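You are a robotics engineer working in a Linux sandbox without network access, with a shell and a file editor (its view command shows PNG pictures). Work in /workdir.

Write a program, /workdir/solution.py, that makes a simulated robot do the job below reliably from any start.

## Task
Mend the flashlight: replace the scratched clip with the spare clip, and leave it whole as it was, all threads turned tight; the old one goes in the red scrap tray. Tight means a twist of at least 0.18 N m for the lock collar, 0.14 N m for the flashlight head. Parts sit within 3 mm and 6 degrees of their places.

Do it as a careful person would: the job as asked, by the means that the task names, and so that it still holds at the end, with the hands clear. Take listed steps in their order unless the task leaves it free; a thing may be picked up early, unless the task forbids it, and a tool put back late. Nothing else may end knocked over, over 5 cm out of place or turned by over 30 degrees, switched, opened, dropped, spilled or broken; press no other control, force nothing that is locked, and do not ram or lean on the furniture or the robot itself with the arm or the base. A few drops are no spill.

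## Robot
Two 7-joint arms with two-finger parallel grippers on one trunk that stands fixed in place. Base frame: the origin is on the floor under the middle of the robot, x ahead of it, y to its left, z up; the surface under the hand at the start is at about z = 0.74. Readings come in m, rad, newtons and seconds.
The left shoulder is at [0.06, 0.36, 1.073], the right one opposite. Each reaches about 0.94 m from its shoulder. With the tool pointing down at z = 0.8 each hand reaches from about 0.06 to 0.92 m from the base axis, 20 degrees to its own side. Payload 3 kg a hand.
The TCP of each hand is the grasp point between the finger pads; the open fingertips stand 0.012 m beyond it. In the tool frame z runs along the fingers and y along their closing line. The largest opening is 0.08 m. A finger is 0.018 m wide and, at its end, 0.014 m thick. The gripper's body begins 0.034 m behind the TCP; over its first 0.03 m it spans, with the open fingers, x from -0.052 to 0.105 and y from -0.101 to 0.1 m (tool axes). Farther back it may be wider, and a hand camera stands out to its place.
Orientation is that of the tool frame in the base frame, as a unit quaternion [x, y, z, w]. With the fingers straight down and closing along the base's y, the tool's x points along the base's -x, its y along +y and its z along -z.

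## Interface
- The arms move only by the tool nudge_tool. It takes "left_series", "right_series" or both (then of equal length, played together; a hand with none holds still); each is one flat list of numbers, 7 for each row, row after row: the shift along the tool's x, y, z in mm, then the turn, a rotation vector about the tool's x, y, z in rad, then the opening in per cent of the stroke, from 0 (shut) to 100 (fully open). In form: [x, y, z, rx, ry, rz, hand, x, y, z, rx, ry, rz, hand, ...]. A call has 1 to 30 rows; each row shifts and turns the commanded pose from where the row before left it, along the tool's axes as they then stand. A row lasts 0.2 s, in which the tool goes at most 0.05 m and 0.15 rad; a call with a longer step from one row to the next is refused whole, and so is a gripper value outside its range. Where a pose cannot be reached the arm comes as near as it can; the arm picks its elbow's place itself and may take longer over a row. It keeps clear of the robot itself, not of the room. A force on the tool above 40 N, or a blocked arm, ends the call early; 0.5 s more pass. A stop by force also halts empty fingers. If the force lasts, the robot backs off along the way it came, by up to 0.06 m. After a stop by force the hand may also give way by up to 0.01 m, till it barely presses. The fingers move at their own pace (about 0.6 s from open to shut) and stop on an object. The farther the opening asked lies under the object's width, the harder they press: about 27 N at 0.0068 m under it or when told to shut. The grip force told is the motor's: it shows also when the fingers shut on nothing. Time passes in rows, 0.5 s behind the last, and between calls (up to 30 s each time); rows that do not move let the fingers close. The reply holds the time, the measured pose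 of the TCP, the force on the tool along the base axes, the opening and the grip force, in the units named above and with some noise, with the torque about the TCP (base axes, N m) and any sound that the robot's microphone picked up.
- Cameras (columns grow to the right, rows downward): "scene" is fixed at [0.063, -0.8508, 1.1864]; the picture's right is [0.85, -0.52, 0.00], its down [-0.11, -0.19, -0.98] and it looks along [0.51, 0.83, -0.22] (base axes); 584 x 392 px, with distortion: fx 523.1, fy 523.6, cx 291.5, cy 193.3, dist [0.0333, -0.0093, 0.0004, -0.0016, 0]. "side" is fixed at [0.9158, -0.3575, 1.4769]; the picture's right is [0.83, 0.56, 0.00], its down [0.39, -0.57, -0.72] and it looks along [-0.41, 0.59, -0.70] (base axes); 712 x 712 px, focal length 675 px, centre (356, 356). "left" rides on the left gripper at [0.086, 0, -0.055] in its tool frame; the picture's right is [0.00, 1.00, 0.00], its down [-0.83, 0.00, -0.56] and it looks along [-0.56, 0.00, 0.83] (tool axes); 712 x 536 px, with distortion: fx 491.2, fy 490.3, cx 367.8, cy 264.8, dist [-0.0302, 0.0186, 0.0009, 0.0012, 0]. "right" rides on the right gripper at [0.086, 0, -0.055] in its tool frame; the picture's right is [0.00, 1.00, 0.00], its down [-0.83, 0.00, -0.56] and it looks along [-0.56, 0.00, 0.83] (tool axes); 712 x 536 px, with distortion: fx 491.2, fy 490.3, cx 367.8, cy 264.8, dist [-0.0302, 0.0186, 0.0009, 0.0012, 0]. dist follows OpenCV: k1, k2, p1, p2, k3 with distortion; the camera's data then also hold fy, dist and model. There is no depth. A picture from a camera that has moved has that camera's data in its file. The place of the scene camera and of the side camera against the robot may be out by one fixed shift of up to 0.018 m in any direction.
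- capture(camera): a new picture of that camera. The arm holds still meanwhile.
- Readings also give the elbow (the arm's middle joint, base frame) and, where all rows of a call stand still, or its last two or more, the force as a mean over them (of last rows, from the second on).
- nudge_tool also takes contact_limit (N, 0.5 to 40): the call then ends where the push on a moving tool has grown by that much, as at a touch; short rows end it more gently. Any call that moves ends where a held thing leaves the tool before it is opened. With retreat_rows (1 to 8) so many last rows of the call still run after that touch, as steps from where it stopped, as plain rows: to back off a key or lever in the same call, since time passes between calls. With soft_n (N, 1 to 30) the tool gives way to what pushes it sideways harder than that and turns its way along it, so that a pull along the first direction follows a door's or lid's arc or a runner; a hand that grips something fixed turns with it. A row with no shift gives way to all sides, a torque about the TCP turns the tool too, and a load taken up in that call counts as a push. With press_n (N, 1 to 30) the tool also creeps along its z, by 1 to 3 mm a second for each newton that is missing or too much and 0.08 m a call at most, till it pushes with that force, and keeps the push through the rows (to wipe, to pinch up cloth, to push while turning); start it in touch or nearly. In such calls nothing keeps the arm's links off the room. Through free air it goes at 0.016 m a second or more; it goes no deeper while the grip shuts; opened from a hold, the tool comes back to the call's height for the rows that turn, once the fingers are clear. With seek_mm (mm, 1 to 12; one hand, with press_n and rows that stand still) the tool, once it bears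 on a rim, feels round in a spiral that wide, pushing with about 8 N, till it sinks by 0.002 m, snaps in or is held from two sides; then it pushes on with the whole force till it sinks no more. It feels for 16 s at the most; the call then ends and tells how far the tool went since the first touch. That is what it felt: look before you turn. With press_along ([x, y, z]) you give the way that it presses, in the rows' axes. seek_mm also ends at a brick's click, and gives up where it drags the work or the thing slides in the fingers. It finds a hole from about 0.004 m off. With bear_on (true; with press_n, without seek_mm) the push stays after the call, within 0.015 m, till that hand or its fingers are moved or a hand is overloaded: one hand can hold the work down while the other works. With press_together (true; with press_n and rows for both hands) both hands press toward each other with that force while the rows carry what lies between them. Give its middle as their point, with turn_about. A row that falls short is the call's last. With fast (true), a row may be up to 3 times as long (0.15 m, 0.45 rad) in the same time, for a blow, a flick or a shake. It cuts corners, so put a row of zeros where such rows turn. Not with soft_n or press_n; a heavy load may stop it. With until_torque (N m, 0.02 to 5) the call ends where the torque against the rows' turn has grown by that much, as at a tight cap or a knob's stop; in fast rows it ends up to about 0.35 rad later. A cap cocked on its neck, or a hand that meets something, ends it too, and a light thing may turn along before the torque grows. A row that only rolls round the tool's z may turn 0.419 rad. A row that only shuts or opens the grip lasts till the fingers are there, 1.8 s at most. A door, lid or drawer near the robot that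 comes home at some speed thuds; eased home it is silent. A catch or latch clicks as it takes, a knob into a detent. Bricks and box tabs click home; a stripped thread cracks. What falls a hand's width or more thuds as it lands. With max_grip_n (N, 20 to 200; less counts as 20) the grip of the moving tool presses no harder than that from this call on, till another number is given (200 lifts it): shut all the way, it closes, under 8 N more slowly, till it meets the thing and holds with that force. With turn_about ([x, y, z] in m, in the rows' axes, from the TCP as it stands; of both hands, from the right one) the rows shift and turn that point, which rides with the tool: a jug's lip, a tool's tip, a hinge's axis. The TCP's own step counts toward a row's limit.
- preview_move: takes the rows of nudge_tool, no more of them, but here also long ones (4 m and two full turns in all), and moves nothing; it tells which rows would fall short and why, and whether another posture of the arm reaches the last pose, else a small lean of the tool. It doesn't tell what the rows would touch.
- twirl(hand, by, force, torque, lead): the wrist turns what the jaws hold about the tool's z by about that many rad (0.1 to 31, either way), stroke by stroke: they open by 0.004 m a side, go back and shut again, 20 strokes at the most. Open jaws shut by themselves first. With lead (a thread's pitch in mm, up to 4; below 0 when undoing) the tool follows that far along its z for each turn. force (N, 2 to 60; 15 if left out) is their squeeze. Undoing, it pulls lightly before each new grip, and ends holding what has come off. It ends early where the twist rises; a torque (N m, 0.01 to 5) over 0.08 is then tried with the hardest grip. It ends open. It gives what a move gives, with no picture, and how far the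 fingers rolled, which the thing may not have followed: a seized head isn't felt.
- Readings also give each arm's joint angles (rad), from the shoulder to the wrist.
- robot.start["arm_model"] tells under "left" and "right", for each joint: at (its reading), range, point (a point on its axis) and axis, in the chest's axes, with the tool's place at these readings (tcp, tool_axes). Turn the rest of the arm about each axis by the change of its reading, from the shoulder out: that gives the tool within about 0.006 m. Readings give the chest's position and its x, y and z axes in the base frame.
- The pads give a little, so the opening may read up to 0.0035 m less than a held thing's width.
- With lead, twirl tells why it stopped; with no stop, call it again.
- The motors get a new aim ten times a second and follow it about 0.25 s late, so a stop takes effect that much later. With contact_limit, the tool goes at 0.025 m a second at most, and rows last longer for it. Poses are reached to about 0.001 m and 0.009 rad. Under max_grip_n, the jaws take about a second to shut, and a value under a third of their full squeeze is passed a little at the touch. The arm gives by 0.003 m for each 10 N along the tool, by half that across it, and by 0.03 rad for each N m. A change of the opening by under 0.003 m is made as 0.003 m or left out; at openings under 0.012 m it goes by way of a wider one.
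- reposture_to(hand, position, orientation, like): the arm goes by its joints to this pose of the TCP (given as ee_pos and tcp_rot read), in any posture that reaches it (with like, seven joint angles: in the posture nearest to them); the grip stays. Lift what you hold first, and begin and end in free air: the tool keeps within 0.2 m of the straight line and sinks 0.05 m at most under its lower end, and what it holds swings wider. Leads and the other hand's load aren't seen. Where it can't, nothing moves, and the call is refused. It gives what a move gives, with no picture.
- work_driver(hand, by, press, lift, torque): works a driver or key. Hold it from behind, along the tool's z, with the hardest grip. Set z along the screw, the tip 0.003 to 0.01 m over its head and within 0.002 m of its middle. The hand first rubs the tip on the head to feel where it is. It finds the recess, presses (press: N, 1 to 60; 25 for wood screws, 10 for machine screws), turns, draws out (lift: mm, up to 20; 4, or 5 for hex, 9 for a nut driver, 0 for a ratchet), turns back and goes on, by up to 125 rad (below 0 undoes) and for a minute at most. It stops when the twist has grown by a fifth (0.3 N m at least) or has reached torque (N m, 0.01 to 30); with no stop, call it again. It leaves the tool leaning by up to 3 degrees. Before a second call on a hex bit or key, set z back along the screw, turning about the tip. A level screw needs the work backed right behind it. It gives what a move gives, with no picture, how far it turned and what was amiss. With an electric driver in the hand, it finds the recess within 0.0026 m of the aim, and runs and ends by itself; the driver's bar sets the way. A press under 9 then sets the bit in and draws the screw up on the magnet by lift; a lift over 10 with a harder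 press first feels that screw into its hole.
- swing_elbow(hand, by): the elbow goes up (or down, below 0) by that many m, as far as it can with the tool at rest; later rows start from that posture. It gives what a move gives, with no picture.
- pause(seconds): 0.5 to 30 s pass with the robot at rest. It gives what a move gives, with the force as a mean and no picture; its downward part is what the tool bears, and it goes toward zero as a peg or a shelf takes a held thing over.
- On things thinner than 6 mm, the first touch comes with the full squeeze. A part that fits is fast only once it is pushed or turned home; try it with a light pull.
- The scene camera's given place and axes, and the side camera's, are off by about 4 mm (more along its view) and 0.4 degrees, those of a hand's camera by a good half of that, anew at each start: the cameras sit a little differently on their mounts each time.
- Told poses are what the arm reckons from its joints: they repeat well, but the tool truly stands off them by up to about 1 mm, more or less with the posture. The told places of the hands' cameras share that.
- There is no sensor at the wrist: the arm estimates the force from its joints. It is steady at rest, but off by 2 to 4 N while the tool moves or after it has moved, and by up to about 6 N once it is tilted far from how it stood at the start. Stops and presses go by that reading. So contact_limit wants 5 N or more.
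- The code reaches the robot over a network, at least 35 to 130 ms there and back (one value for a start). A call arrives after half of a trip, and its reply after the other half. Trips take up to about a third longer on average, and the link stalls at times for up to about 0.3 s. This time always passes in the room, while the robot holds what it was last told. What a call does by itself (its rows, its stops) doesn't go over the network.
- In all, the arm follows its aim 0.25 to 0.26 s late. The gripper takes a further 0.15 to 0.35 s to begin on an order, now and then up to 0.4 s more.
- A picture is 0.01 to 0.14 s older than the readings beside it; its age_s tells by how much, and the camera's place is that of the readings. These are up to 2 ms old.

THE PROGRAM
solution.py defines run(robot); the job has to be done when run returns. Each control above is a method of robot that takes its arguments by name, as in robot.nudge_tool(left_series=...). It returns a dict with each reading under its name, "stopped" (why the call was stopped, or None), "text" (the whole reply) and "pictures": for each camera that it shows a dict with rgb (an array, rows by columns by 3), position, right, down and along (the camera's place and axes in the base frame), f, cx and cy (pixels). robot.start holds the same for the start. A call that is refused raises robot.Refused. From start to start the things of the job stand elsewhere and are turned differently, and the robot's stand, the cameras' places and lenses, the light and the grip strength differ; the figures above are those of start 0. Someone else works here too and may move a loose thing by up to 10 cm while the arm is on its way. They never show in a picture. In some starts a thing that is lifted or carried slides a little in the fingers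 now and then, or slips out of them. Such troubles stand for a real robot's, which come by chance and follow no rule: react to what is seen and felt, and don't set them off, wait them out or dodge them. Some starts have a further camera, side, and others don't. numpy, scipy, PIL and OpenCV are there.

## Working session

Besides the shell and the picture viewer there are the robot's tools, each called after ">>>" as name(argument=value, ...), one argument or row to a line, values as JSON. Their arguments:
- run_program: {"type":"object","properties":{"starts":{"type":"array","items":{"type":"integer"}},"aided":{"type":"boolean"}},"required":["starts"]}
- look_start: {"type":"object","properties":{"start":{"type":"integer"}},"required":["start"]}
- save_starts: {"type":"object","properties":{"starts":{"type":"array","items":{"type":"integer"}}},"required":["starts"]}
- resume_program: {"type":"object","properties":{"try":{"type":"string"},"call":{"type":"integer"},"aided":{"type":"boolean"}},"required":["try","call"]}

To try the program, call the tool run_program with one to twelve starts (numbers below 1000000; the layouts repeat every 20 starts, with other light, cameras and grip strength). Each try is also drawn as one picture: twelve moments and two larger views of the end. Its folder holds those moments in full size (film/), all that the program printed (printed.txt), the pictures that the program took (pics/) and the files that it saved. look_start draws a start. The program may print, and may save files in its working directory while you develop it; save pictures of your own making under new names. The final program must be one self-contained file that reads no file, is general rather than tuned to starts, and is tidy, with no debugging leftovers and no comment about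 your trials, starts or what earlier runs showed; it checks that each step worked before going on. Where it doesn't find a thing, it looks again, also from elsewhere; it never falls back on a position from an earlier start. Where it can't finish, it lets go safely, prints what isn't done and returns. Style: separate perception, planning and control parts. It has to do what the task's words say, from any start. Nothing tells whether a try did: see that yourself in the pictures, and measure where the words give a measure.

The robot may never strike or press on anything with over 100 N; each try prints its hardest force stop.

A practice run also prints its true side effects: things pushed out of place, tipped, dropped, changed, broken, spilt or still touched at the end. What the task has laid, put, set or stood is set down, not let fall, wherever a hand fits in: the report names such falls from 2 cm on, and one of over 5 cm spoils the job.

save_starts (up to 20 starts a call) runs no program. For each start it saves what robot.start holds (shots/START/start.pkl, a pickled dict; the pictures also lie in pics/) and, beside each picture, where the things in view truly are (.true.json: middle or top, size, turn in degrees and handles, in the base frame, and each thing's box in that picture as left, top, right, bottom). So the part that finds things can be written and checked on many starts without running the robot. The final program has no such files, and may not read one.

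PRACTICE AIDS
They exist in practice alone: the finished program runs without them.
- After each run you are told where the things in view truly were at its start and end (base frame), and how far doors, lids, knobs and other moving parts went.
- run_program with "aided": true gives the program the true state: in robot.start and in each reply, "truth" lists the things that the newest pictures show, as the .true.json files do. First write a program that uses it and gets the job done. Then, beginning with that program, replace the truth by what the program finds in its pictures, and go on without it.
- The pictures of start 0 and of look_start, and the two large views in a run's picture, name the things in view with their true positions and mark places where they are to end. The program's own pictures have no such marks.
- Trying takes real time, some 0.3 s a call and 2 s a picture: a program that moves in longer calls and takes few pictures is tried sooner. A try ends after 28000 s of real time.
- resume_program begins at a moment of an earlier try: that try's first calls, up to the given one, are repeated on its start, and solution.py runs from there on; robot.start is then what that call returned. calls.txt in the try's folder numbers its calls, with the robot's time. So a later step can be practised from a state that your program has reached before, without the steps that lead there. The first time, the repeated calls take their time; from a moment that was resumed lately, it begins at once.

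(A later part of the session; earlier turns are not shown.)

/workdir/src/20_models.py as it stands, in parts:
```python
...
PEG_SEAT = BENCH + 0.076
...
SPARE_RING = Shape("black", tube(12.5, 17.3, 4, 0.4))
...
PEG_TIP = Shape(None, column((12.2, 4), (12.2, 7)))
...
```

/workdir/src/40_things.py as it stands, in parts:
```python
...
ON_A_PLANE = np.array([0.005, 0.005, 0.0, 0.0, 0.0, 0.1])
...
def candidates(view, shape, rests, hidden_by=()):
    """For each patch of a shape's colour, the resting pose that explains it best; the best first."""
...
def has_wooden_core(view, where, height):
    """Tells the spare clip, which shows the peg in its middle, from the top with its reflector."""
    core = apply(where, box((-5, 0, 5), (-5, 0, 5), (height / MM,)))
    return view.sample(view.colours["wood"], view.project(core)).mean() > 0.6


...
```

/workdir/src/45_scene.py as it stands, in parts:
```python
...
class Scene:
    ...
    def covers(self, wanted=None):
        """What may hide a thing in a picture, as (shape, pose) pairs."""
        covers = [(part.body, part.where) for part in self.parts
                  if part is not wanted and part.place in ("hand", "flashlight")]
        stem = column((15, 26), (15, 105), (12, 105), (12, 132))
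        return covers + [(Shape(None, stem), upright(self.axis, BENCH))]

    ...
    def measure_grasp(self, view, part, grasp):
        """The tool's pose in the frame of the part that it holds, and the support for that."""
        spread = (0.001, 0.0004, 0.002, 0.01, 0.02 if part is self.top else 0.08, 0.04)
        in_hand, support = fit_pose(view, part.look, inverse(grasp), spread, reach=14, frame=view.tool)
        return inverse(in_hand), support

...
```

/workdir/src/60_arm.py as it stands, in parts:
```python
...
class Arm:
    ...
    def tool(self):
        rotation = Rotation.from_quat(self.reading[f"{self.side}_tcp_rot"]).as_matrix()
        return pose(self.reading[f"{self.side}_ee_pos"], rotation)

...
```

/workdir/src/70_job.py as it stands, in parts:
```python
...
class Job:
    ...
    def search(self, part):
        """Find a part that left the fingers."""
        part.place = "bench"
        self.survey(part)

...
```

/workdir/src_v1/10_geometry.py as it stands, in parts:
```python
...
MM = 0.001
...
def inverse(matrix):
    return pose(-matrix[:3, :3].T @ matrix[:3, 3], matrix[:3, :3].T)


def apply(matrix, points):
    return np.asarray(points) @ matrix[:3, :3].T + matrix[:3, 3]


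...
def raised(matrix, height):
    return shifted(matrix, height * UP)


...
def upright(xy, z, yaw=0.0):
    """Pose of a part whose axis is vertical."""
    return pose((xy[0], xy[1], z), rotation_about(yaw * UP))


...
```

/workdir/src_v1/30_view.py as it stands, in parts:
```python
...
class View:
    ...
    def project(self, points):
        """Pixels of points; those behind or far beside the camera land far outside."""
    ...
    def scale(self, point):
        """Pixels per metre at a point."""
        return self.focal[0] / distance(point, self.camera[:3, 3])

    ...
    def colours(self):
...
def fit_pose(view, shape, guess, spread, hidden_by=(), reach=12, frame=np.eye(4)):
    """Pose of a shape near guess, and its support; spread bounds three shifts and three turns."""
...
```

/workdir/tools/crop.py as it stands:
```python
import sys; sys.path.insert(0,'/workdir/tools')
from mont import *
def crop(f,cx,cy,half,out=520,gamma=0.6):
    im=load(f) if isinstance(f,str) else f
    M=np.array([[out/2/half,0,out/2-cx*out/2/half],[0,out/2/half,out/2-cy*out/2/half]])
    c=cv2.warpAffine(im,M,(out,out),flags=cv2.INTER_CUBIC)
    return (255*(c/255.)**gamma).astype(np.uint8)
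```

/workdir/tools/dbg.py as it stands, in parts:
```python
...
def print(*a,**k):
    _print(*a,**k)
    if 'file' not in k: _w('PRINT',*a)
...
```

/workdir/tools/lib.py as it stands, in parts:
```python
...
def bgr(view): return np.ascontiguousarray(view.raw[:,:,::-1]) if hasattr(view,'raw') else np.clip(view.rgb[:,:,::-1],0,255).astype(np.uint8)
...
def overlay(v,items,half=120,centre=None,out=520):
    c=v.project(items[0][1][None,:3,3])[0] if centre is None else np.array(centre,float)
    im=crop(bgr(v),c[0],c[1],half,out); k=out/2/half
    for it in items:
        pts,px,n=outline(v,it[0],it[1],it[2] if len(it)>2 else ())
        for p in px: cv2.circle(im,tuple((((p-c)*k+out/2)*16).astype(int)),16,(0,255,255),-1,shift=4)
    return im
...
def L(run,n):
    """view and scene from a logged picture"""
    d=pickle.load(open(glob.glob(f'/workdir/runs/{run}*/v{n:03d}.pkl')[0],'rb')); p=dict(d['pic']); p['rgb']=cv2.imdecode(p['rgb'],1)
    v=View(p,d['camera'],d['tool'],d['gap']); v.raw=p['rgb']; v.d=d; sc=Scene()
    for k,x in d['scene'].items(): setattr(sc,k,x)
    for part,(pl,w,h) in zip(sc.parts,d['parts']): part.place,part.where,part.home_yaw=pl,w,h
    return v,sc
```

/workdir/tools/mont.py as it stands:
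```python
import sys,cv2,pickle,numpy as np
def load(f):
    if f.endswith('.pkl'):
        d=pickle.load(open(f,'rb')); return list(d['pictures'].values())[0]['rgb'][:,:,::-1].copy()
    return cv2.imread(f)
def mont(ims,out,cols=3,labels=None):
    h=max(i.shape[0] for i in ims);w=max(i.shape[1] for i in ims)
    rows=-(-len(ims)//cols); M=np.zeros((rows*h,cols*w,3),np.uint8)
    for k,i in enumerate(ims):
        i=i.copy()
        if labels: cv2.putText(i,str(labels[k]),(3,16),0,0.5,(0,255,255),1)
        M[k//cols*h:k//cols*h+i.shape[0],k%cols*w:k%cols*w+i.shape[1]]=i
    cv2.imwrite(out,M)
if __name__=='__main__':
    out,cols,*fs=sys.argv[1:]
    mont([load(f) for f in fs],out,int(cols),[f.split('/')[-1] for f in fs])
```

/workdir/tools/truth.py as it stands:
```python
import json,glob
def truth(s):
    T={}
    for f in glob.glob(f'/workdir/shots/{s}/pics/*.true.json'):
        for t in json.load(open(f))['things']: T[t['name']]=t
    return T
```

```bash
cd /workdir; grep -H measure_grasp runs/021*/log.txt runs/020*/log.txt | python3 -c "
import sys,re
for l in sys.stdin:
    m=re.search(r'sup ([\d.]+) change mm \[(.*?)\] deg \[(.*?)\]',l); s=float(m[1]); a=[abs(float(x)) for x in m[2].split()]; b=[abs(float(x)) for x in m[3].split()]
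    if s<.75 or max(a)>1.3 or max(b)>2.5: print(re.sub(' +',' ',l.strip().replace('runs/','').replace('/log.txt:','').replace('measure_grasp',''))[:150])
"; grep -B5 -A5 "passed its limit" runs/021_start8/log.txt | cut -c1-200; grep -B4 "fell short" runs/021_start13/log.txt | cut -c1-200
```

```text
021_start11 scratched clip sup 0.74 change mm [-0. -0.1 0.2] deg [-0.1 -0.3 -0.7] -> [579.8 117.2 869.4] y-150.3 t35.7
021_start12 spare clip sup 0.49 change mm [ 0.2 -0.1 0.7] deg [ 0.1 -1.2 0.5] -> [663.5 43.8 936.7] y1.5 t1.3
021_start12 spare clip sup 0.57 change mm [0.5 0.1 0.6] deg [ 0.1 -1.3 -0.5] -> [655.6 19.8 880.3] y2.1 t1.1
021_start13 lanyard ring sup 0.98 change mm [0.3 0. 3.9] deg [0.1 3.6 0.5] -> [659.2 74.6 796.4] y79.3 t3.8
021_start13 scratched clip sup 0.51 change mm [ 0.1 -0.6 -0.1] deg [-0.2 -0.8 -4.4] -> [697.2 -140.1 861.1] y176.1 t43.7
021_start13 spare clip sup 0.67 change mm [0. 0.1 0.9] deg [ 0.2 -0.3 -0.1] -> [741.8 40.6 935.7] y1.5 t0.5
021_start13 spare clip sup 0.62 change mm [-0.2 0. 0.2] deg [ 0.1 -0.1 -0.3] -> [755.6 20.0 880.8] y1.6 t0.2
021_start15 scratched clip sup 0.74 change mm [ 0. -0.1 0.2] deg [-0.1 -0. -1.7] -> [667.5 -37.0 862.2] y-164.1 t44.3
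021_start15 spare clip sup 0.86 change mm [ 0.1 0.1 -0. ] deg [ 0.2 -0.2 3.6] -> [761.1 46.2 936.8] y-1.0 t0.7
021_start2 spare clip sup 0.74 change mm [ 0.6 -0.1 0.5] deg [ 0.1 -0.6 0.2] -> [747.4 145.9 937.2] y1.6 t0.9
021_start6 scratched clip sup 0.59 change mm [-0.1 0.1 -1. ] deg [-0.1 0.1 1.2] -> [714.1 -9.0 869.8] y-21.8 t36.3
021_start6 top sup 0.52 change mm [-0.1 0. -0.5] deg [ 0.1 0.1 -0. ] -> [611.0 43.7 936.2] y90.2 t0.5
021_start6 top sup 0.68 change mm [-0.1 0. -0.4] deg [ 0. 0.2 -0. ] -> [604.9 19.4 881.7] y89.8 t0.3
021_start7 spare clip sup 0.60 change mm [-0.1 -0.2 0.7] deg [ 0. -0.5 -2. ] -> [761.6 143.7 936.7] y3.1 t1.1
021_start7 spare clip sup 0.63 change mm [-0.2 -0.1 0.1] deg [-0.1 0.1 -0.2] -> [755.2 119.6 881.1] y1.5 t0.1
021_start9 spare clip sup 0.60 change mm [-0.6 -0.1 -0.2] deg [0. 4.1 0.3] -> [754.1 168.6 881.3] y0.3 t3.9
020_start5 spare clip sup 0.66 change mm [0.1 0.1 0.9] deg [ 0.1 -0.1 0.2] -> [742.3 41.2 936.7] y1.7 t0.1
020_start5 spare clip sup 0.67 change mm [-0.1 0. 0. ] deg [ 0.1 -0.1 -0.4] -> [755.7 20.7 880.9] y1.5 t0.4
020_start6 scratched clip sup 0.08 change mm [-0.7 -0. -3.8] deg [ 0. 1. -0.] -> [684.5 -36.5 875.6] y-110.8 t43.5
#77 t151 l lift<take [755.3 19.5 897.9] y0.0 l0.2 gap42.0 G32 Fz -2.7 Tz -0.18  
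#78 t155 l travel<put_on_bench [675.9 158.1 814.3] y19.6 l0.4 gap42.0 G32 Fz 0.5 Tz 0.03  
      look v015 #79 check_load<put_on_bench grip ring [0.676, 0.158, 0.804] y-70.0 t0
      measure_grasp grip ring sup 1.00 change mm [-0.2  0.   0.1] deg [0.1 0.7 0.1] -> [675.8 158.0 800.0] y19.8 t0.6
#80 t157 l travel<put_on_bench [674.3 158.4 794.3] y20.0 l0.7 gap42.0 G32 Fz 0.2 Tz 0.12  
#81 t160 l lower<land<put_on_bench [675.0 158.2 754.0] y20.0 l0.6 gap42.0 G32 Fz 0.9 Tz -0.04 STOP the force on the tool passed its limit at 40 N (the readings ['stops so far: 1, the hardest at 40 N']
#82 t161 l set_fingers<land<put_on_bench [674.9 158.3 753.8] y20.0 l0.6 gap56.0 G0 Fz -0.1 Tz 0.1  ['stops so far: 1, the hardest at 40 N']
#83 t162 l lift<land<put_on_bench [674.6 158.3 799.6] y20.0 l0.6 gap56.0 G0 Fz -3.0 Tz 0.0  ['stops so far: 1, the hardest at 40 N']
#84 t166 l travel<survey<take [639.1 5.1 1114.6] y0.2 l14.4 gap56.0 G0 Fz -0.6 Tz 0.07  ['stops so far: 1, the hardest at 40 N']
      look v016 #85 survey<take 
      find_part ('top', '[784.6 125.7 740.0] y-120.3 t0.0')
      find_part ('spare clip', '[862.5 -120.9 816.0] y-37.8 t0.0')
      measure_leg (True, '[862.5 -120.9 816.0] y-37.8 t0.0')
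#118 t240 r travel<close_on<take [814.6 -134.5 873.2] y5.1 l5.4 gap48.0 G0 Fz -0.4 Tz 0.0  
#119 t241 r travel<close_on<take [813.5 -135.6 874.1] y7.7 l5.7 gap48.0 G0 Fz -0.9 Tz -0.06  
PRINT Trying again: the right arm fell short of its aim.
--
      find_part ('spare clip', '[861.6 -120.4 816.0] y-36.8 t0.0')
      measure_leg (True, '[861.6 -120.4 816.0] y-36.8 t0.0')
#130 t260 r travel<close_on<take [815.2 -133.6 874.2] y6.0 l5.0 gap48.0 G0 Fz 1.1 Tz -0.06  
#131 t260 r travel<close_on<take [811.2 -135.8 873.2] y12.0 l6.4 gap48.0 G0 Fz -0.5 Tz -0.2  
PRINT Trying again: the right arm fell short of its aim.
--
      find_part ('spare clip', '[861.5 -120.7 816.0] y-38.2 t0.0')
      measure_leg (True, '[861.5 -120.7 816.0] y-38.2 t0.0')
#142 t279 r travel<close_on<take [815.8 -134.4 874.4] y5.1 l5.1 gap48.0 G0 Fz 0.0 Tz -0.05  
#143 t280 r travel<close_on<take [813.7 -136.0 873.8] y7.9 l5.7 gap48.0 G0 Fz 0.0 Tz -0.1  
PRINT Trying again: the right arm fell short of its aim.
```

```bash
cd /workdir; sed -n '/^#104 /,/^#162 /p' runs/021_start13/log.txt | grep -v "find_part ('\(top\|lan\|grip\)\|find_tray" | cut -c1-150; grep -E "^ *(117|118|119|120)[ .:]" runs/021_start13/calls.txt | cut -c1-400
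```

```text
117 237.4 s capture
118 240.2 s nudge_tool
119 241.0 s nudge_tool
120 242.2 s nudge_tool
```

```bash
cd /workdir; awk '/^#10[0-9] /{p=1} /^#16[2-9] /{p=0} p' runs/021_start13/log.txt | grep -v "find_part ('\(top\|lan\|grip\)\|find_tray\|measure_leg" | cut -c1-130
```

```text
#100 t203 l travel<survey<take [639.6 5.9 1114.6] y0.3 l14.4 gap47.3 G0 Fz -0.1 Tz 0.02  
#101 t204 l travel<survey<take [639.6 5.8 1114.4] y0.1 l14.4 gap47.3 G0 Fz 0.0 Tz 0.02  
      look v019 #102 survey<take 
      find_part ('spare clip', False)
#103 t206 l travel<survey<take [579.0 -88.8 1115.5] y0.1 l14.4 gap47.3 G0 Fz 0.2 Tz 0.0  
      look v020 #104 survey<take 
      find_part ('spare clip', '[862.2 -120.7 816.0] y-37.2 t0.0')
      plan_pick ('spare clip', 'right', '[0.0 0.0 9.0] y-160.0 l25.0')
#105 t210 l travel<stand_aside<use<take [400.5 420.1 1122.4] y-0.1 l0.3 gap47.3 G0 Fz -1.3 Tz -0.04  
#106 t217 r travel<calibrate<use<take [696.1 -41.6 962.8] y-35.3 l0.3 gap80.0 G0 Fz 1.2 Tz -0.04  
#107 t219 r travel<calibrate<use<take [736.9 10.7 941.1] y-40.0 l0.2 gap80.0 G0 Fz 0.4 Tz 0.04  
      look v021 #108 calibrate<use<take 
#109 t222 r travel<calibrate<use<take [737.5 11.1 906.5] y28.6 l0.3 gap80.0 G0 Fz -0.5 Tz -0.01  
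      look v022 #110 calibrate<use<take 
#111 t226 r travel<calibrate<use<take [737.8 9.8 940.7] y97.5 l0.3 gap80.0 G0 Fz 0.1 Tz -0.05  
      look v023 #112 calibrate<use<take 
#113 t229 r travel<calibrate<use<take [737.7 10.2 906.3] y166.1 l0.2 gap80.0 G0 Fz -0.2 Tz 0.06  
      look v024 #114 calibrate<use<take 
      calibrate (array([-0.2,  0.6, -0.6]), array([-2. , -0.9, -0.5]), 0.95)
#115 t236 r travel<look_down_on<inspect<take [805.3 -137.1 875.0] y-37.1 l0.1 gap80.0 G0 Fz 0.3 Tz 0.0  
#116 t237 r travel<look_down_on<inspect<take [805.4 -137.1 875.1] y-37.0 l0.1 gap80.0 G0 Fz 0.5 Tz -0.01  
      look v025 #117 look_down_on<inspect<take 
      find_part ('spare clip', '[862.5 -120.9 816.0] y-37.8 t0.0')
#118 t240 r travel<close_on<take [814.6 -134.5 873.2] y5.1 l5.4 gap48.0 G0 Fz -0.4 Tz 0.0  
#119 t241 r travel<close_on<take [813.5 -135.6 874.1] y7.7 l5.7 gap48.0 G0 Fz -0.9 Tz -0.06  
PRINT Trying again: the right arm fell short of its aim.
#120 t242 r set_fingers<back_off [813.4 -135.4 874.1] y7.7 l5.7 gap60.1 G0 Fz -0.4 Tz -0.07  
#121 t244 r lift<back_off [810.8 -135.7 923.4] y7.7 l5.6 gap60.1 G0 Fz 0.6 Tz -0.09  
#122 t247 r travel<survey<take [648.1 -20.6 1114.8] y0.2 l14.3 gap60.1 G0 Fz 0.5 Tz 0.02  
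      look v026 #123 survey<take 
      find_part ('spare clip', False)
#124 t250 r travel<survey<take [684.5 -180.9 1116.0] y-0.2 l14.5 gap60.1 G0 Fz 0.8 Tz -0.02  
      look v027 #125 survey<take 
      find_part ('spare clip', '[861.8 -120.0 816.0] y-24.1 t0.0')
      plan_pick ('spare clip', 'right', '[0.0 0.0 9.0] y30.0 l25.0')
#126 t255 r travel<look_down_on<inspect<take [804.9 -137.1 875.0] y-24.2 l0.3 gap60.1 G0 Fz 0.6 Tz 0.01  
      look v028 #127 look_down_on<inspect<take 
      find_part ('spare clip', '[861.8 -120.4 816.0] y-35.9 t0.0')
      plan_pick ('spare clip', 'right', '[0.0 0.0 9.0] y-160.0 l25.0')
#128 t257 r travel<look_down_on<inspect<take [804.7 -136.8 875.3] y-35.7 l0.2 gap60.1 G0 Fz 0.2 Tz -0.01  
      look v029 #129 look_down_on<inspect<take 
      find_part ('spare clip', '[861.6 -120.4 816.0] y-36.8 t0.0')
#130 t260 r travel<close_on<take [815.2 -133.6 874.2] y6.0 l5.0 gap48.0 G0 Fz 1.1 Tz -0.06  
#131 t260 r travel<close_on<take [811.2 -135.8 873.2] y12.0 l6.4 gap48.0 G0 Fz -0.5 Tz -0.2  
PRINT Trying again: the right arm fell short of its aim.
#132 t262 r set_fingers<back_off [811.4 -135.7 873.1] y12.0 l6.4 gap60.1 G0 Fz -0.1 Tz -0.19  
#133 t264 r lift<back_off [809.9 -136.9 924.2] y11.9 l6.2 gap60.1 G0 Fz -0.3 Tz -0.21  
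#134 t266 r travel<survey<take [647.0 -20.7 1115.2] y-0.0 l14.3 gap60.1 G0 Fz 0.2 Tz -0.08  
      look v030 #135 survey<take 
      find_part ('spare clip', False)
#136 t269 r travel<survey<take [685.8 -180.3 1115.5] y0.2 l14.3 gap60.1 G0 Fz -0.6 Tz -0.11  
      look v031 #137 survey<take 
      find_part ('spare clip', '[861.9 -119.7 816.0] y-27.7 t0.0')
      plan_pick ('spare clip', 'right', '[0.0 0.0 9.0] y30.0 l25.0')
#138 t274 r travel<look_down_on<inspect<take [803.6 -135.8 874.8] y-27.7 l0.2 gap60.1 G0 Fz 1.2 Tz 0.01  
      look v032 #139 look_down_on<inspect<take 
      find_part ('spare clip', '[861.8 -120.4 816.0] y-36.8 t0.0')
      plan_pick ('spare clip', 'right', '[0.0 0.0 9.0] y-160.0 l25.0')
#140 t276 r travel<look_down_on<inspect<take [805.0 -137.8 875.2] y-36.8 l0.3 gap60.1 G0 Fz -0.7 Tz 0.03  
      look v033 #141 look_down_on<inspect<take 
      find_part ('spare clip', '[861.5 -120.7 816.0] y-38.2 t0.0')
#142 t279 r travel<close_on<take [815.8 -134.4 874.4] y5.1 l5.1 gap48.0 G0 Fz 0.0 Tz -0.05  
#143 t280 r travel<close_on<take [813.7 -136.0 873.8] y7.9 l5.7 gap48.0 G0 Fz 0.0 Tz -0.1  
PRINT Trying again: the right arm fell short of its aim.
#144 t281 r set_fingers<back_off [813.8 -136.0 874.2] y7.9 l5.6 gap60.1 G0 Fz -0.1 Tz -0.08  
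#145 t283 r lift<back_off [811.5 -136.7 923.4] y7.9 l5.5 gap60.1 G0 Fz -0.9 Tz -0.17  
#146 t286 r travel<survey<take [647.3 -20.7 1115.3] y-0.0 l14.3 gap60.1 G0 Fz 0.3 Tz 0.02  
      look v034 #147 survey<take 
      find_part ('spare clip', False)
#148 t289 r travel<survey<take [685.1 -180.4 1115.3] y0.1 l14.4 gap60.1 G0 Fz 0.6 Tz -0.04  
      look v035 #149 survey<take 
      find_part ('spare clip', '[861.6 -119.8 816.0] y-28.6 t0.0')
      plan_pick ('spare clip', 'right', '[0.0 0.0 9.0] y30.0 l25.0')
#150 t294 r travel<look_down_on<inspect<take [804.8 -137.0 874.9] y-28.8 l0.2 gap60.1 G0 Fz 1.4 Tz -0.09  
      look v036 #151 look_down_on<inspect<take 
      find_part ('spare clip', '[861.8 -120.4 816.0] y-36.8 t0.0')
#152 t297 r travel<close_on<take [861.6 -120.4 870.4] y-6.9 l25.0 gap48.0 G0 Fz -0.1 Tz -0.16  
#153 t300 r lower<close_on<take [861.5 -120.6 827.3] y-6.9 l24.9 gap48.0 G0 Fz 0.0 Tz -0.07  
#154 t301 r close_on<take [861.3 -120.2 825.5] y-6.9 l25.0 gap48.0 G0 Fz -0.1 Tz -0.06  
#155 t302 r set_fingers<close_on<take [861.3 -120.2 825.6] y-6.9 l25.0 gap33.7 G37 Fz -0.1 Tz -0.06  
#156 t304 r lift<take [861.8 -119.8 844.5] y-6.8 l25.0 gap33.7 G37 Fz -0.9 Tz -0.2  
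#157 t308 r travel<put_on_flashlight [741.1 40.0 946.1] y31.4 l25.2 gap33.7 G36 Fz 1.6 Tz -0.01  
      look v037 #158 check_load<put_on_flashlight spare clip [0.74, 0.04, 0.911] y-89.0 t0
      measure_grasp spare clip sup 0.67 change mm [0.  0.1 0.9] deg [ 0.2 -0.3 -0.1] -> [741.8 40.6 935.7] y1.5 t0.5
      measure_axis (True, array([755.5,  19.9]))
#159 t310 r put_on_flashlight [754.7 19.3 912.4] y31.4 l24.6 gap33.7 G37 Fz 0.8 Tz 0.08  
#160 t311 r lower<put_on_flashlight [754.8 19.3 891.3] y31.4 l24.6 gap33.7 G37 Fz 0.2 Tz -0.04  
      look v038 #161 check_load<put_on_flashlight spare clip [0.753, 0.02, 0.856] y-89.0 t0
      measure_grasp spare clip sup 0.62 change mm [-0.2  0.   0.2] deg [ 0.1 -0.1 -0.3] -> [755.6 20.0 880.8] y1.6 t0.2
```

```bash
cd /workdir; for s in 11 12 14 15 6; do grep -E "put_in_tray" -A1 runs/021_start$s/log.txt | grep -E "land|measure_grasp|find_tray" | cut -c1-140; grep -A4 "lift<land<put_in_tray" runs/021_start$s/log.txt | grep look; done; cd tools; cat > t10.py <<'E'
from lib import *
ims=[]
for s in (2,6,7,8,9,11,12,13,14,15,17):
    name=f'021_start{s}'; lines=open(f'../runs/{name}/log.txt').read().split('\n')
    i=[k for k,l in enumerate(lines) if 'lift<land<put_in_tray' in l][0]
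    n=[int(l.split()[1][1:]) for l in lines[i:] if ' look v' in l][0]
    v,sc=L(name,n); c=v.project(sc.tray[None,:3,3])[0]
    im=crop(bgr(v),c[0],c[1],int(v.scale(sc.tray[:3,3])*.085),380); cv2.putText(im,f'{s} v{n}',(2,14),0,.5,(0,0,255)); ims.append(im)
while len(ims)%4: ims.append(ims[0]*0)
cv2.imwrite('../view/a.png',np.vstack([np.hstack(ims[i:i+4]) for i in range(0,len(ims),4)]))
E
python3 t10.py
```

```text
      measure_grasp scratched clip sup 0.74 change mm [-0.  -0.1  0.2] deg [-0.1 -0.3 -0.7] -> [579.8 117.2 869.4] y-150.3 t35.7
#97 t196 l lower<land<put_in_tray [576.4 115.0 782.5] y-163.9 l18.3 gap32.8 G35 Fz 1.5 Tz -0.09  
#98 t197 l set_fingers<land<put_in_tray [576.2 115.0 781.3] y-164.0 l17.8 gap46.6 G0 Fz -0.2 Tz -0.26  
#99 t198 l lift<land<put_in_tray [575.8 114.6 826.6] y-164.0 l17.8 gap46.6 G0 Fz -1.7 Tz -0.08  
      look v019 #101 survey<take 
      measure_grasp scratched clip sup 0.82 change mm [0.3 0.2 0.1] deg [ 0.2 -0.2  0.4] -> [615.4 -144.4 869.1] y-128.2 t35.9
#98 t203 l lower<land<put_in_tray [611.3 -148.9 781.0] y-115.7 l17.3 gap32.7 G40 Fz 2.4 Tz 0.04  
#99 t204 l set_fingers<land<put_in_tray [611.6 -147.7 781.2] y-115.7 l17.3 gap46.7 G0 Fz 1.5 Tz 0.05  
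#100 t206 l lift<land<put_in_tray [611.9 -148.1 825.7] y-115.7 l17.3 gap46.7 G0 Fz -0.2 Tz 0.1  
      look v019 #102 survey<take 
      measure_grasp scratched clip sup 0.79 change mm [0.3 0.2 0.3] deg [ 0.3 -1.   1.3] -> [676.4 -41.9 868.2] y-112.8 t35.0
#97 t196 l lower<land<put_in_tray [674.0 -46.0 782.1] y-97.8 l18.2 gap32.6 G32 Fz 2.0 Tz 0.11  
#98 t197 l set_fingers<land<put_in_tray [674.5 -45.8 781.6] y-98.0 l18.2 gap46.6 G0 Fz 1.2 Tz 0.12  
#99 t199 l lift<land<put_in_tray [674.5 -45.1 826.4] y-97.8 l18.2 gap46.6 G0 Fz 0.9 Tz -0.07  
      look v019 #101 survey<take 
      measure_grasp scratched clip sup 0.74 change mm [ 0.  -0.1  0.2] deg [-0.1 -0.  -1.7] -> [667.5 -37.0 862.2] y-164.1 t44.3
#97 t202 l lower<land<put_in_tray [661.7 -38.4 774.8] y-178.9 l25.8 gap32.8 G33 Fz 1.4 Tz 0.05  
#98 t203 l set_fingers<land<put_in_tray [661.5 -38.4 773.1] y-178.9 l25.8 gap46.6 G0 Fz -0.9 Tz -0.05  
#99 t204 l lift<land<put_in_tray [661.7 -38.3 817.9] y-179.0 l25.8 gap46.6 G0 Fz -2.4 Tz -0.26  
      look v019 #101 survey<take 
      measure_grasp scratched clip sup 0.59 change mm [-0.1  0.1 -1. ] deg [-0.1  0.1  1.2] -> [714.1 -9.0 869.8] y-21.8 t36.3
#108 t227 r lower<land<put_in_tray [716.7 -10.3 781.1] y-7.3 l17.2 gap32.6 G33 Fz 2.9 Tz -0.05  
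#109 t228 r set_fingers<land<put_in_tray [716.7 -10.0 779.8] y-7.2 l17.1 gap46.6 G0 Fz 0.7 Tz 0.03  
#110 t230 r lift<land<put_in_tray [716.0 -10.0 825.0] y-7.4 l17.1 gap46.6 G0 Fz -0.6 Tz 0.22  
      look v023 #112 survey<take 
```

View /workdir/view/a.png

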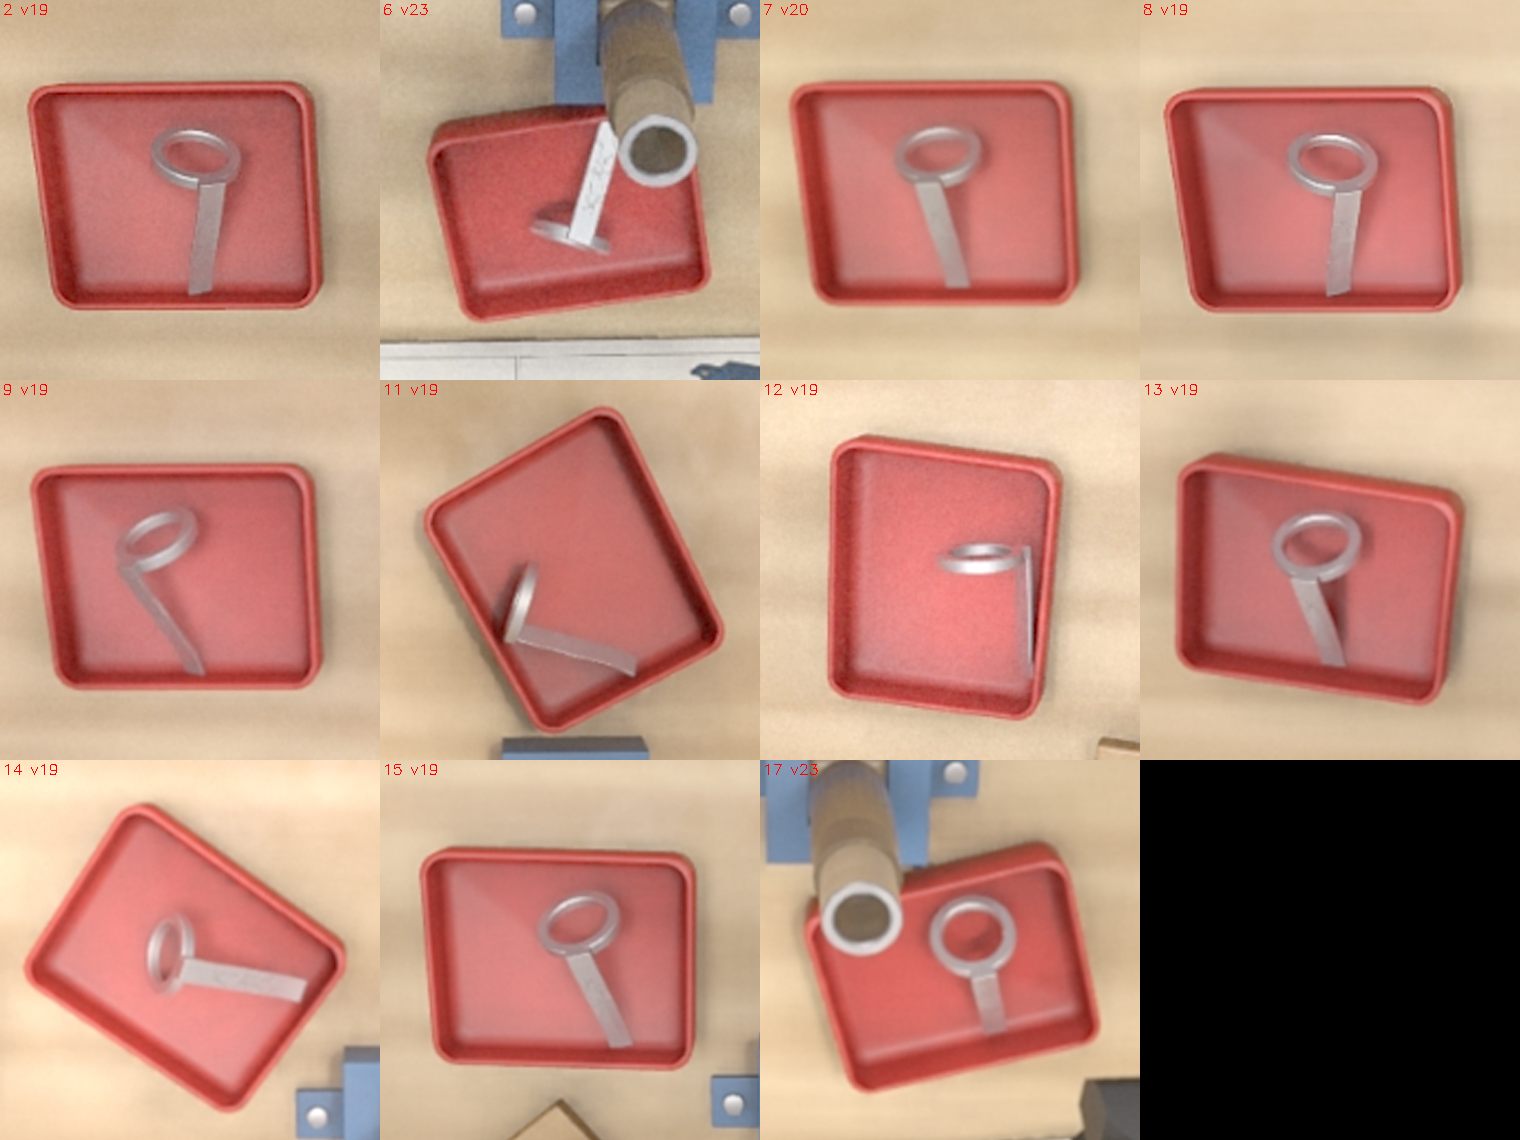

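```bash
cd /workdir
for s in 7 14; do grep -B3 "spare clip is no longer" runs/021_start$s/log.txt | grep -E "look|travel" | cut -c1-110; done; cd tools; cat > t11.py <<'E'
from lib import *
import re
ims=[]
for s in (7,14):
    name=f'021_start{s}'; lines=open(f'../runs/{name}/log.txt').read().split('\n')
    for i in [k for k,l in enumerate(lines) if 'spare clip is no longer' in l]:
        n=[int(l.split()[1][1:]) for l in lines[:i] if ' look v' in l][-1]
        v,sc=L(name,n); c=v.project(sc.spare.where[None,:3,3])[0]
        for g,sco in candidates(v,SPARE_RING,[upright((0,0),PEG_SEAT)],sc.covers()):
            w,sup=fit_pose(v,SPARE_RING,g,ON_A_PLANE,[*sc.covers(),(PEG_TIP,g)],14)
            print(s,n,g[:3,3].round(4),round(sco,2),round(sup,2),has_wooden_core(v,w,.007))
        a,b,l=v.tones; p=c.astype(int); print(' core',[round(float(x[p[1]+15,p[0]]),2) for x in (a,b,l)])
        ims+=[crop(bgr(v),c[0],c[1],200,400),crop(cv2.cvtColor((v.colours['black']*255).astype(np.uint8),cv2.COLOR_GRAY2BGR),c[0],c[1],200,400)]
cv2.imwrite('../view/a.png',np.vstack([np.hstack(ims[0::2]),np.hstack(ims[1::2])]))
E
python3 t11.py
```

```text
#105 t213 l travel<look_down_on<inspect<take [739.0 -15.4 875.0] y-0.1 l0.1 gap48.0 G0 Fz 1.0 Tz -0.14  
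      look v021 #106 look_down_on<inspect<take 
#113 t226 l travel<look_down_on<inspect<take [738.1 -16.1 875.0] y8.3 l0.4 gap60.1 G0 Fz 1.2 Tz -0.02  
      look v024 #114 look_down_on<inspect<take 
#104 t211 l travel<look_down_on<inspect<take [666.4 -121.3 874.5] y-5.2 l0.2 gap46.6 G0 Fz 0.7 Tz 0.08  
      look v021 #105 look_down_on<inspect<take 
 core [0.09, 0.11, 0.84]
 core [0.1, 0.11, 0.81]
 core [0.11, 0.09, 0.75]
```

View /workdir/view/a.png

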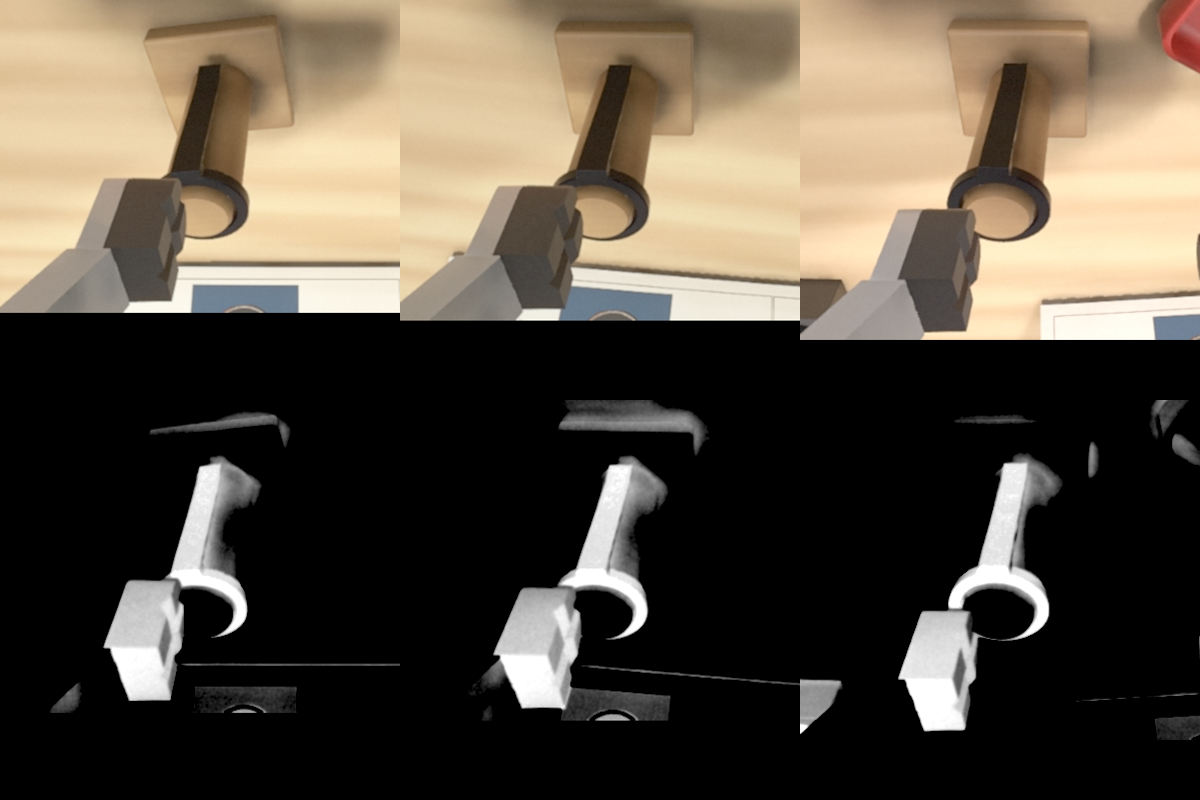

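```bash
cd /workdir/tools; cat > t12.py <<'E'
from lib import *
ims=[]
def find(name,pat,k=0):
    lines=open(f'../runs/{name}/log.txt').read().split('\n')
    i=[j for j,l in enumerate(lines) if pat in l][k]
    return [int(l.split()[1][1:]) for l in lines[:i] if ' look v' in l][-1]
for name,pat,k in (('021_start12','measure_grasp spare',0),('021_start12','measure_grasp spare',1),('021_start9','measure_grasp spare',1),('021_start13','measure_grasp spare',1),('021_start6','measure_grasp top',1),('021_start6','measure_grasp top',2),('021_start13','measure_grasp scr',0),('021_start13','measure_grasp lan',0)):
    v,sc=L(name,find(name,pat,k)); part=[p for p in sc.parts if p.place=='hand'][0]
    g,s=sc.measure_grasp(v,part,v.d['grasp']); w=v.tool@inverse(g)
    im=overlay(v,[(part.look,w)],190,None,380); cv2.putText(im,f'{name} {s:.2f}',(2,14),0,.5,(0,0,255)); ims.append(im)
for name in ('021_start12','021_start9','021_start13','021_start2'):
    v,sc=L(name,find(name,"find_part ('top'",-2)); c=v.project(raised(sc.top.where,.02)[None,:3,3])[0]
    ims.append(crop(bgr(v),c[0],c[1],150,380))
cv2.imwrite('../view/a.png',np.vstack([np.hstack(ims[i:i+4]) for i in range(0,len(ims),4)]))
E
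python3 t12.py
```

```text
(no output)
```

View /workdir/view/a.png

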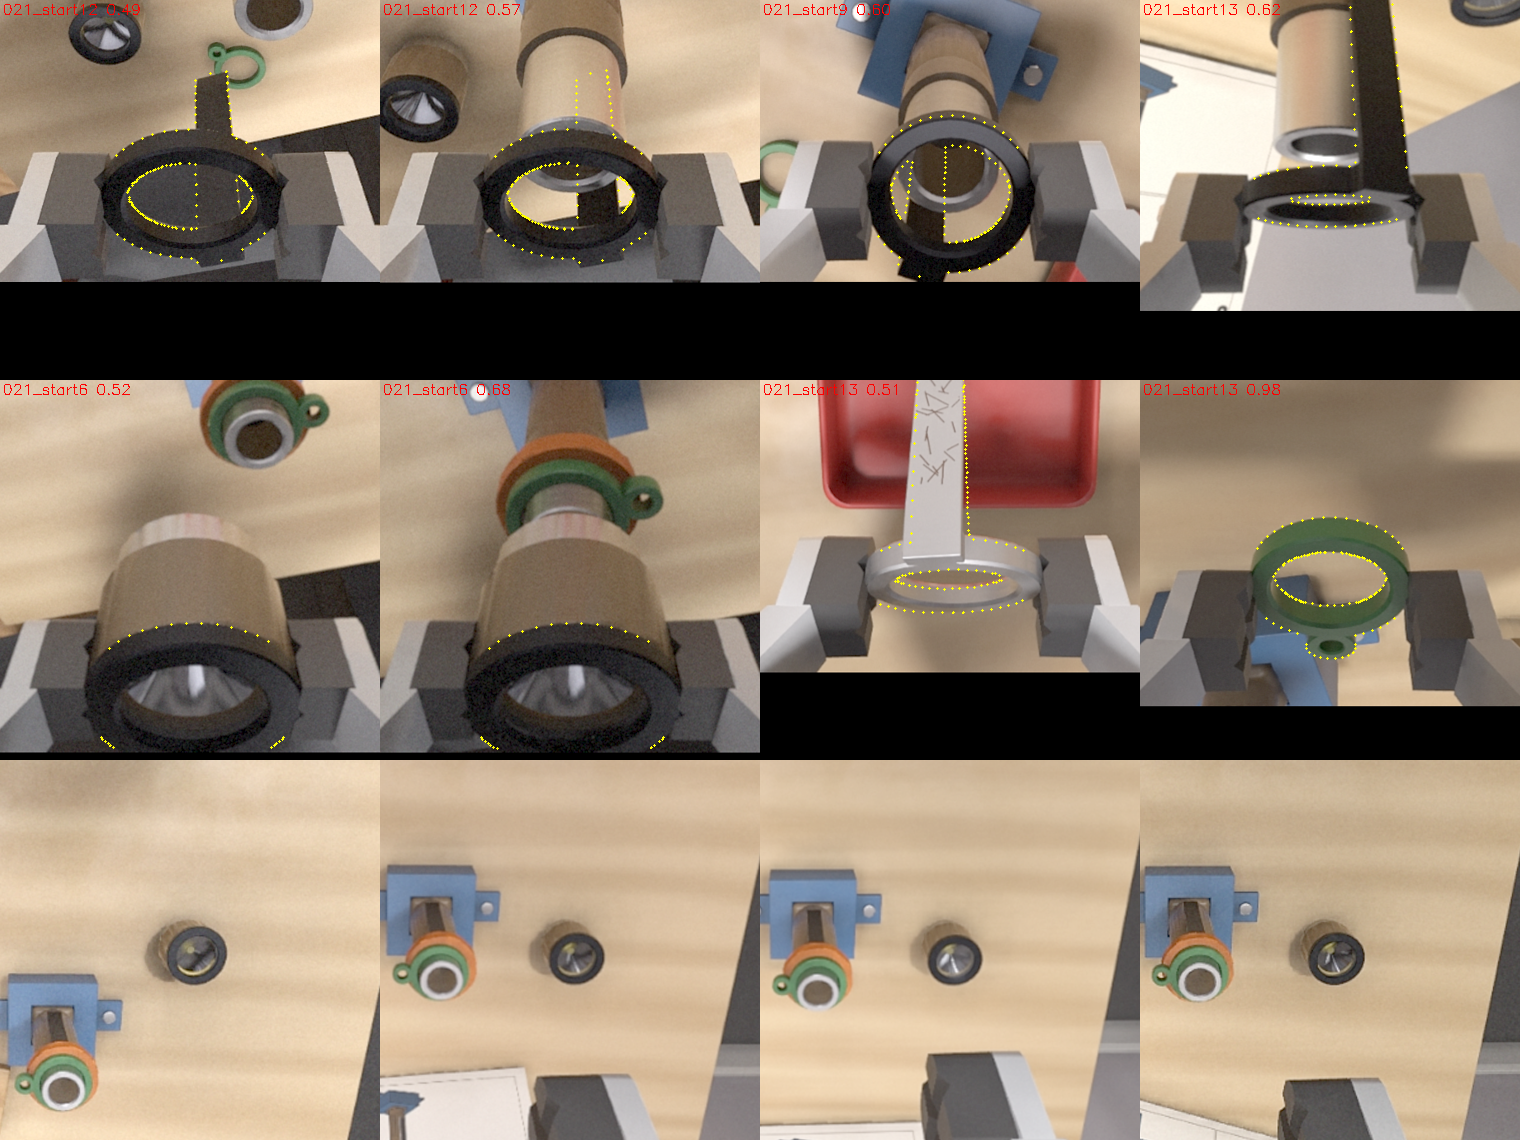

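```bash
cd /workdir/tools; cat >> lib.py <<'E'
def views_before(name,pat):
    out=[]; n=None
    for l in open(glob.glob(f'/workdir/runs/{name}*')[0]+'/log.txt'):
        if ' look v' in l: n=int(l.split()[1][1:])
        if pat in l: out.append(n)
    return out
def sheet(ims,cols,f='/workdir/view/a.png'):
    ims=list(ims)
    while len(ims)%cols: ims.append(ims[0]*0)
    cv2.imwrite(f,np.vstack([np.hstack(ims[i:i+cols]) for i in range(0,len(ims),cols)]))
E
cat > t13.py <<'E'
from lib import *
ims=[]
for s in (2,7,9,11,14,17):
    name=f'021_start{s}'; v,sc=L(name,views_before(name,'measure_grasp top')[1])
    w=v.tool@inverse(v.d['grasp']); c=v.project(raised(w,.024)[None,:3,3])[0]; half=150; out=520
    im=crop(bgr(v),c[0],c[1],half,out); im=(255*(im/255.)**.6).astype(np.uint8); k=out/2/half
    for r,z,col in ((20.3,33,(0,255,255)),(14.5,38,(0,0,255)),(14.5,33,(255,0,255)),(20.3,11,(0,255,0)),(17.5,0,(255,255,0))):
        a=np.radians(np.arange(0,360,12)); px=v.project(apply(w,np.c_[r*np.cos(a),r*np.sin(a),0*a+z]*MM))
        for p in px: cv2.circle(im,tuple((((p-c)*k+out/2)*16).astype(int)),16,col,-1,shift=4)
    ims.append(im)
sheet(ims,3)
E
python3 t13.py
```

```text
(no output)
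```

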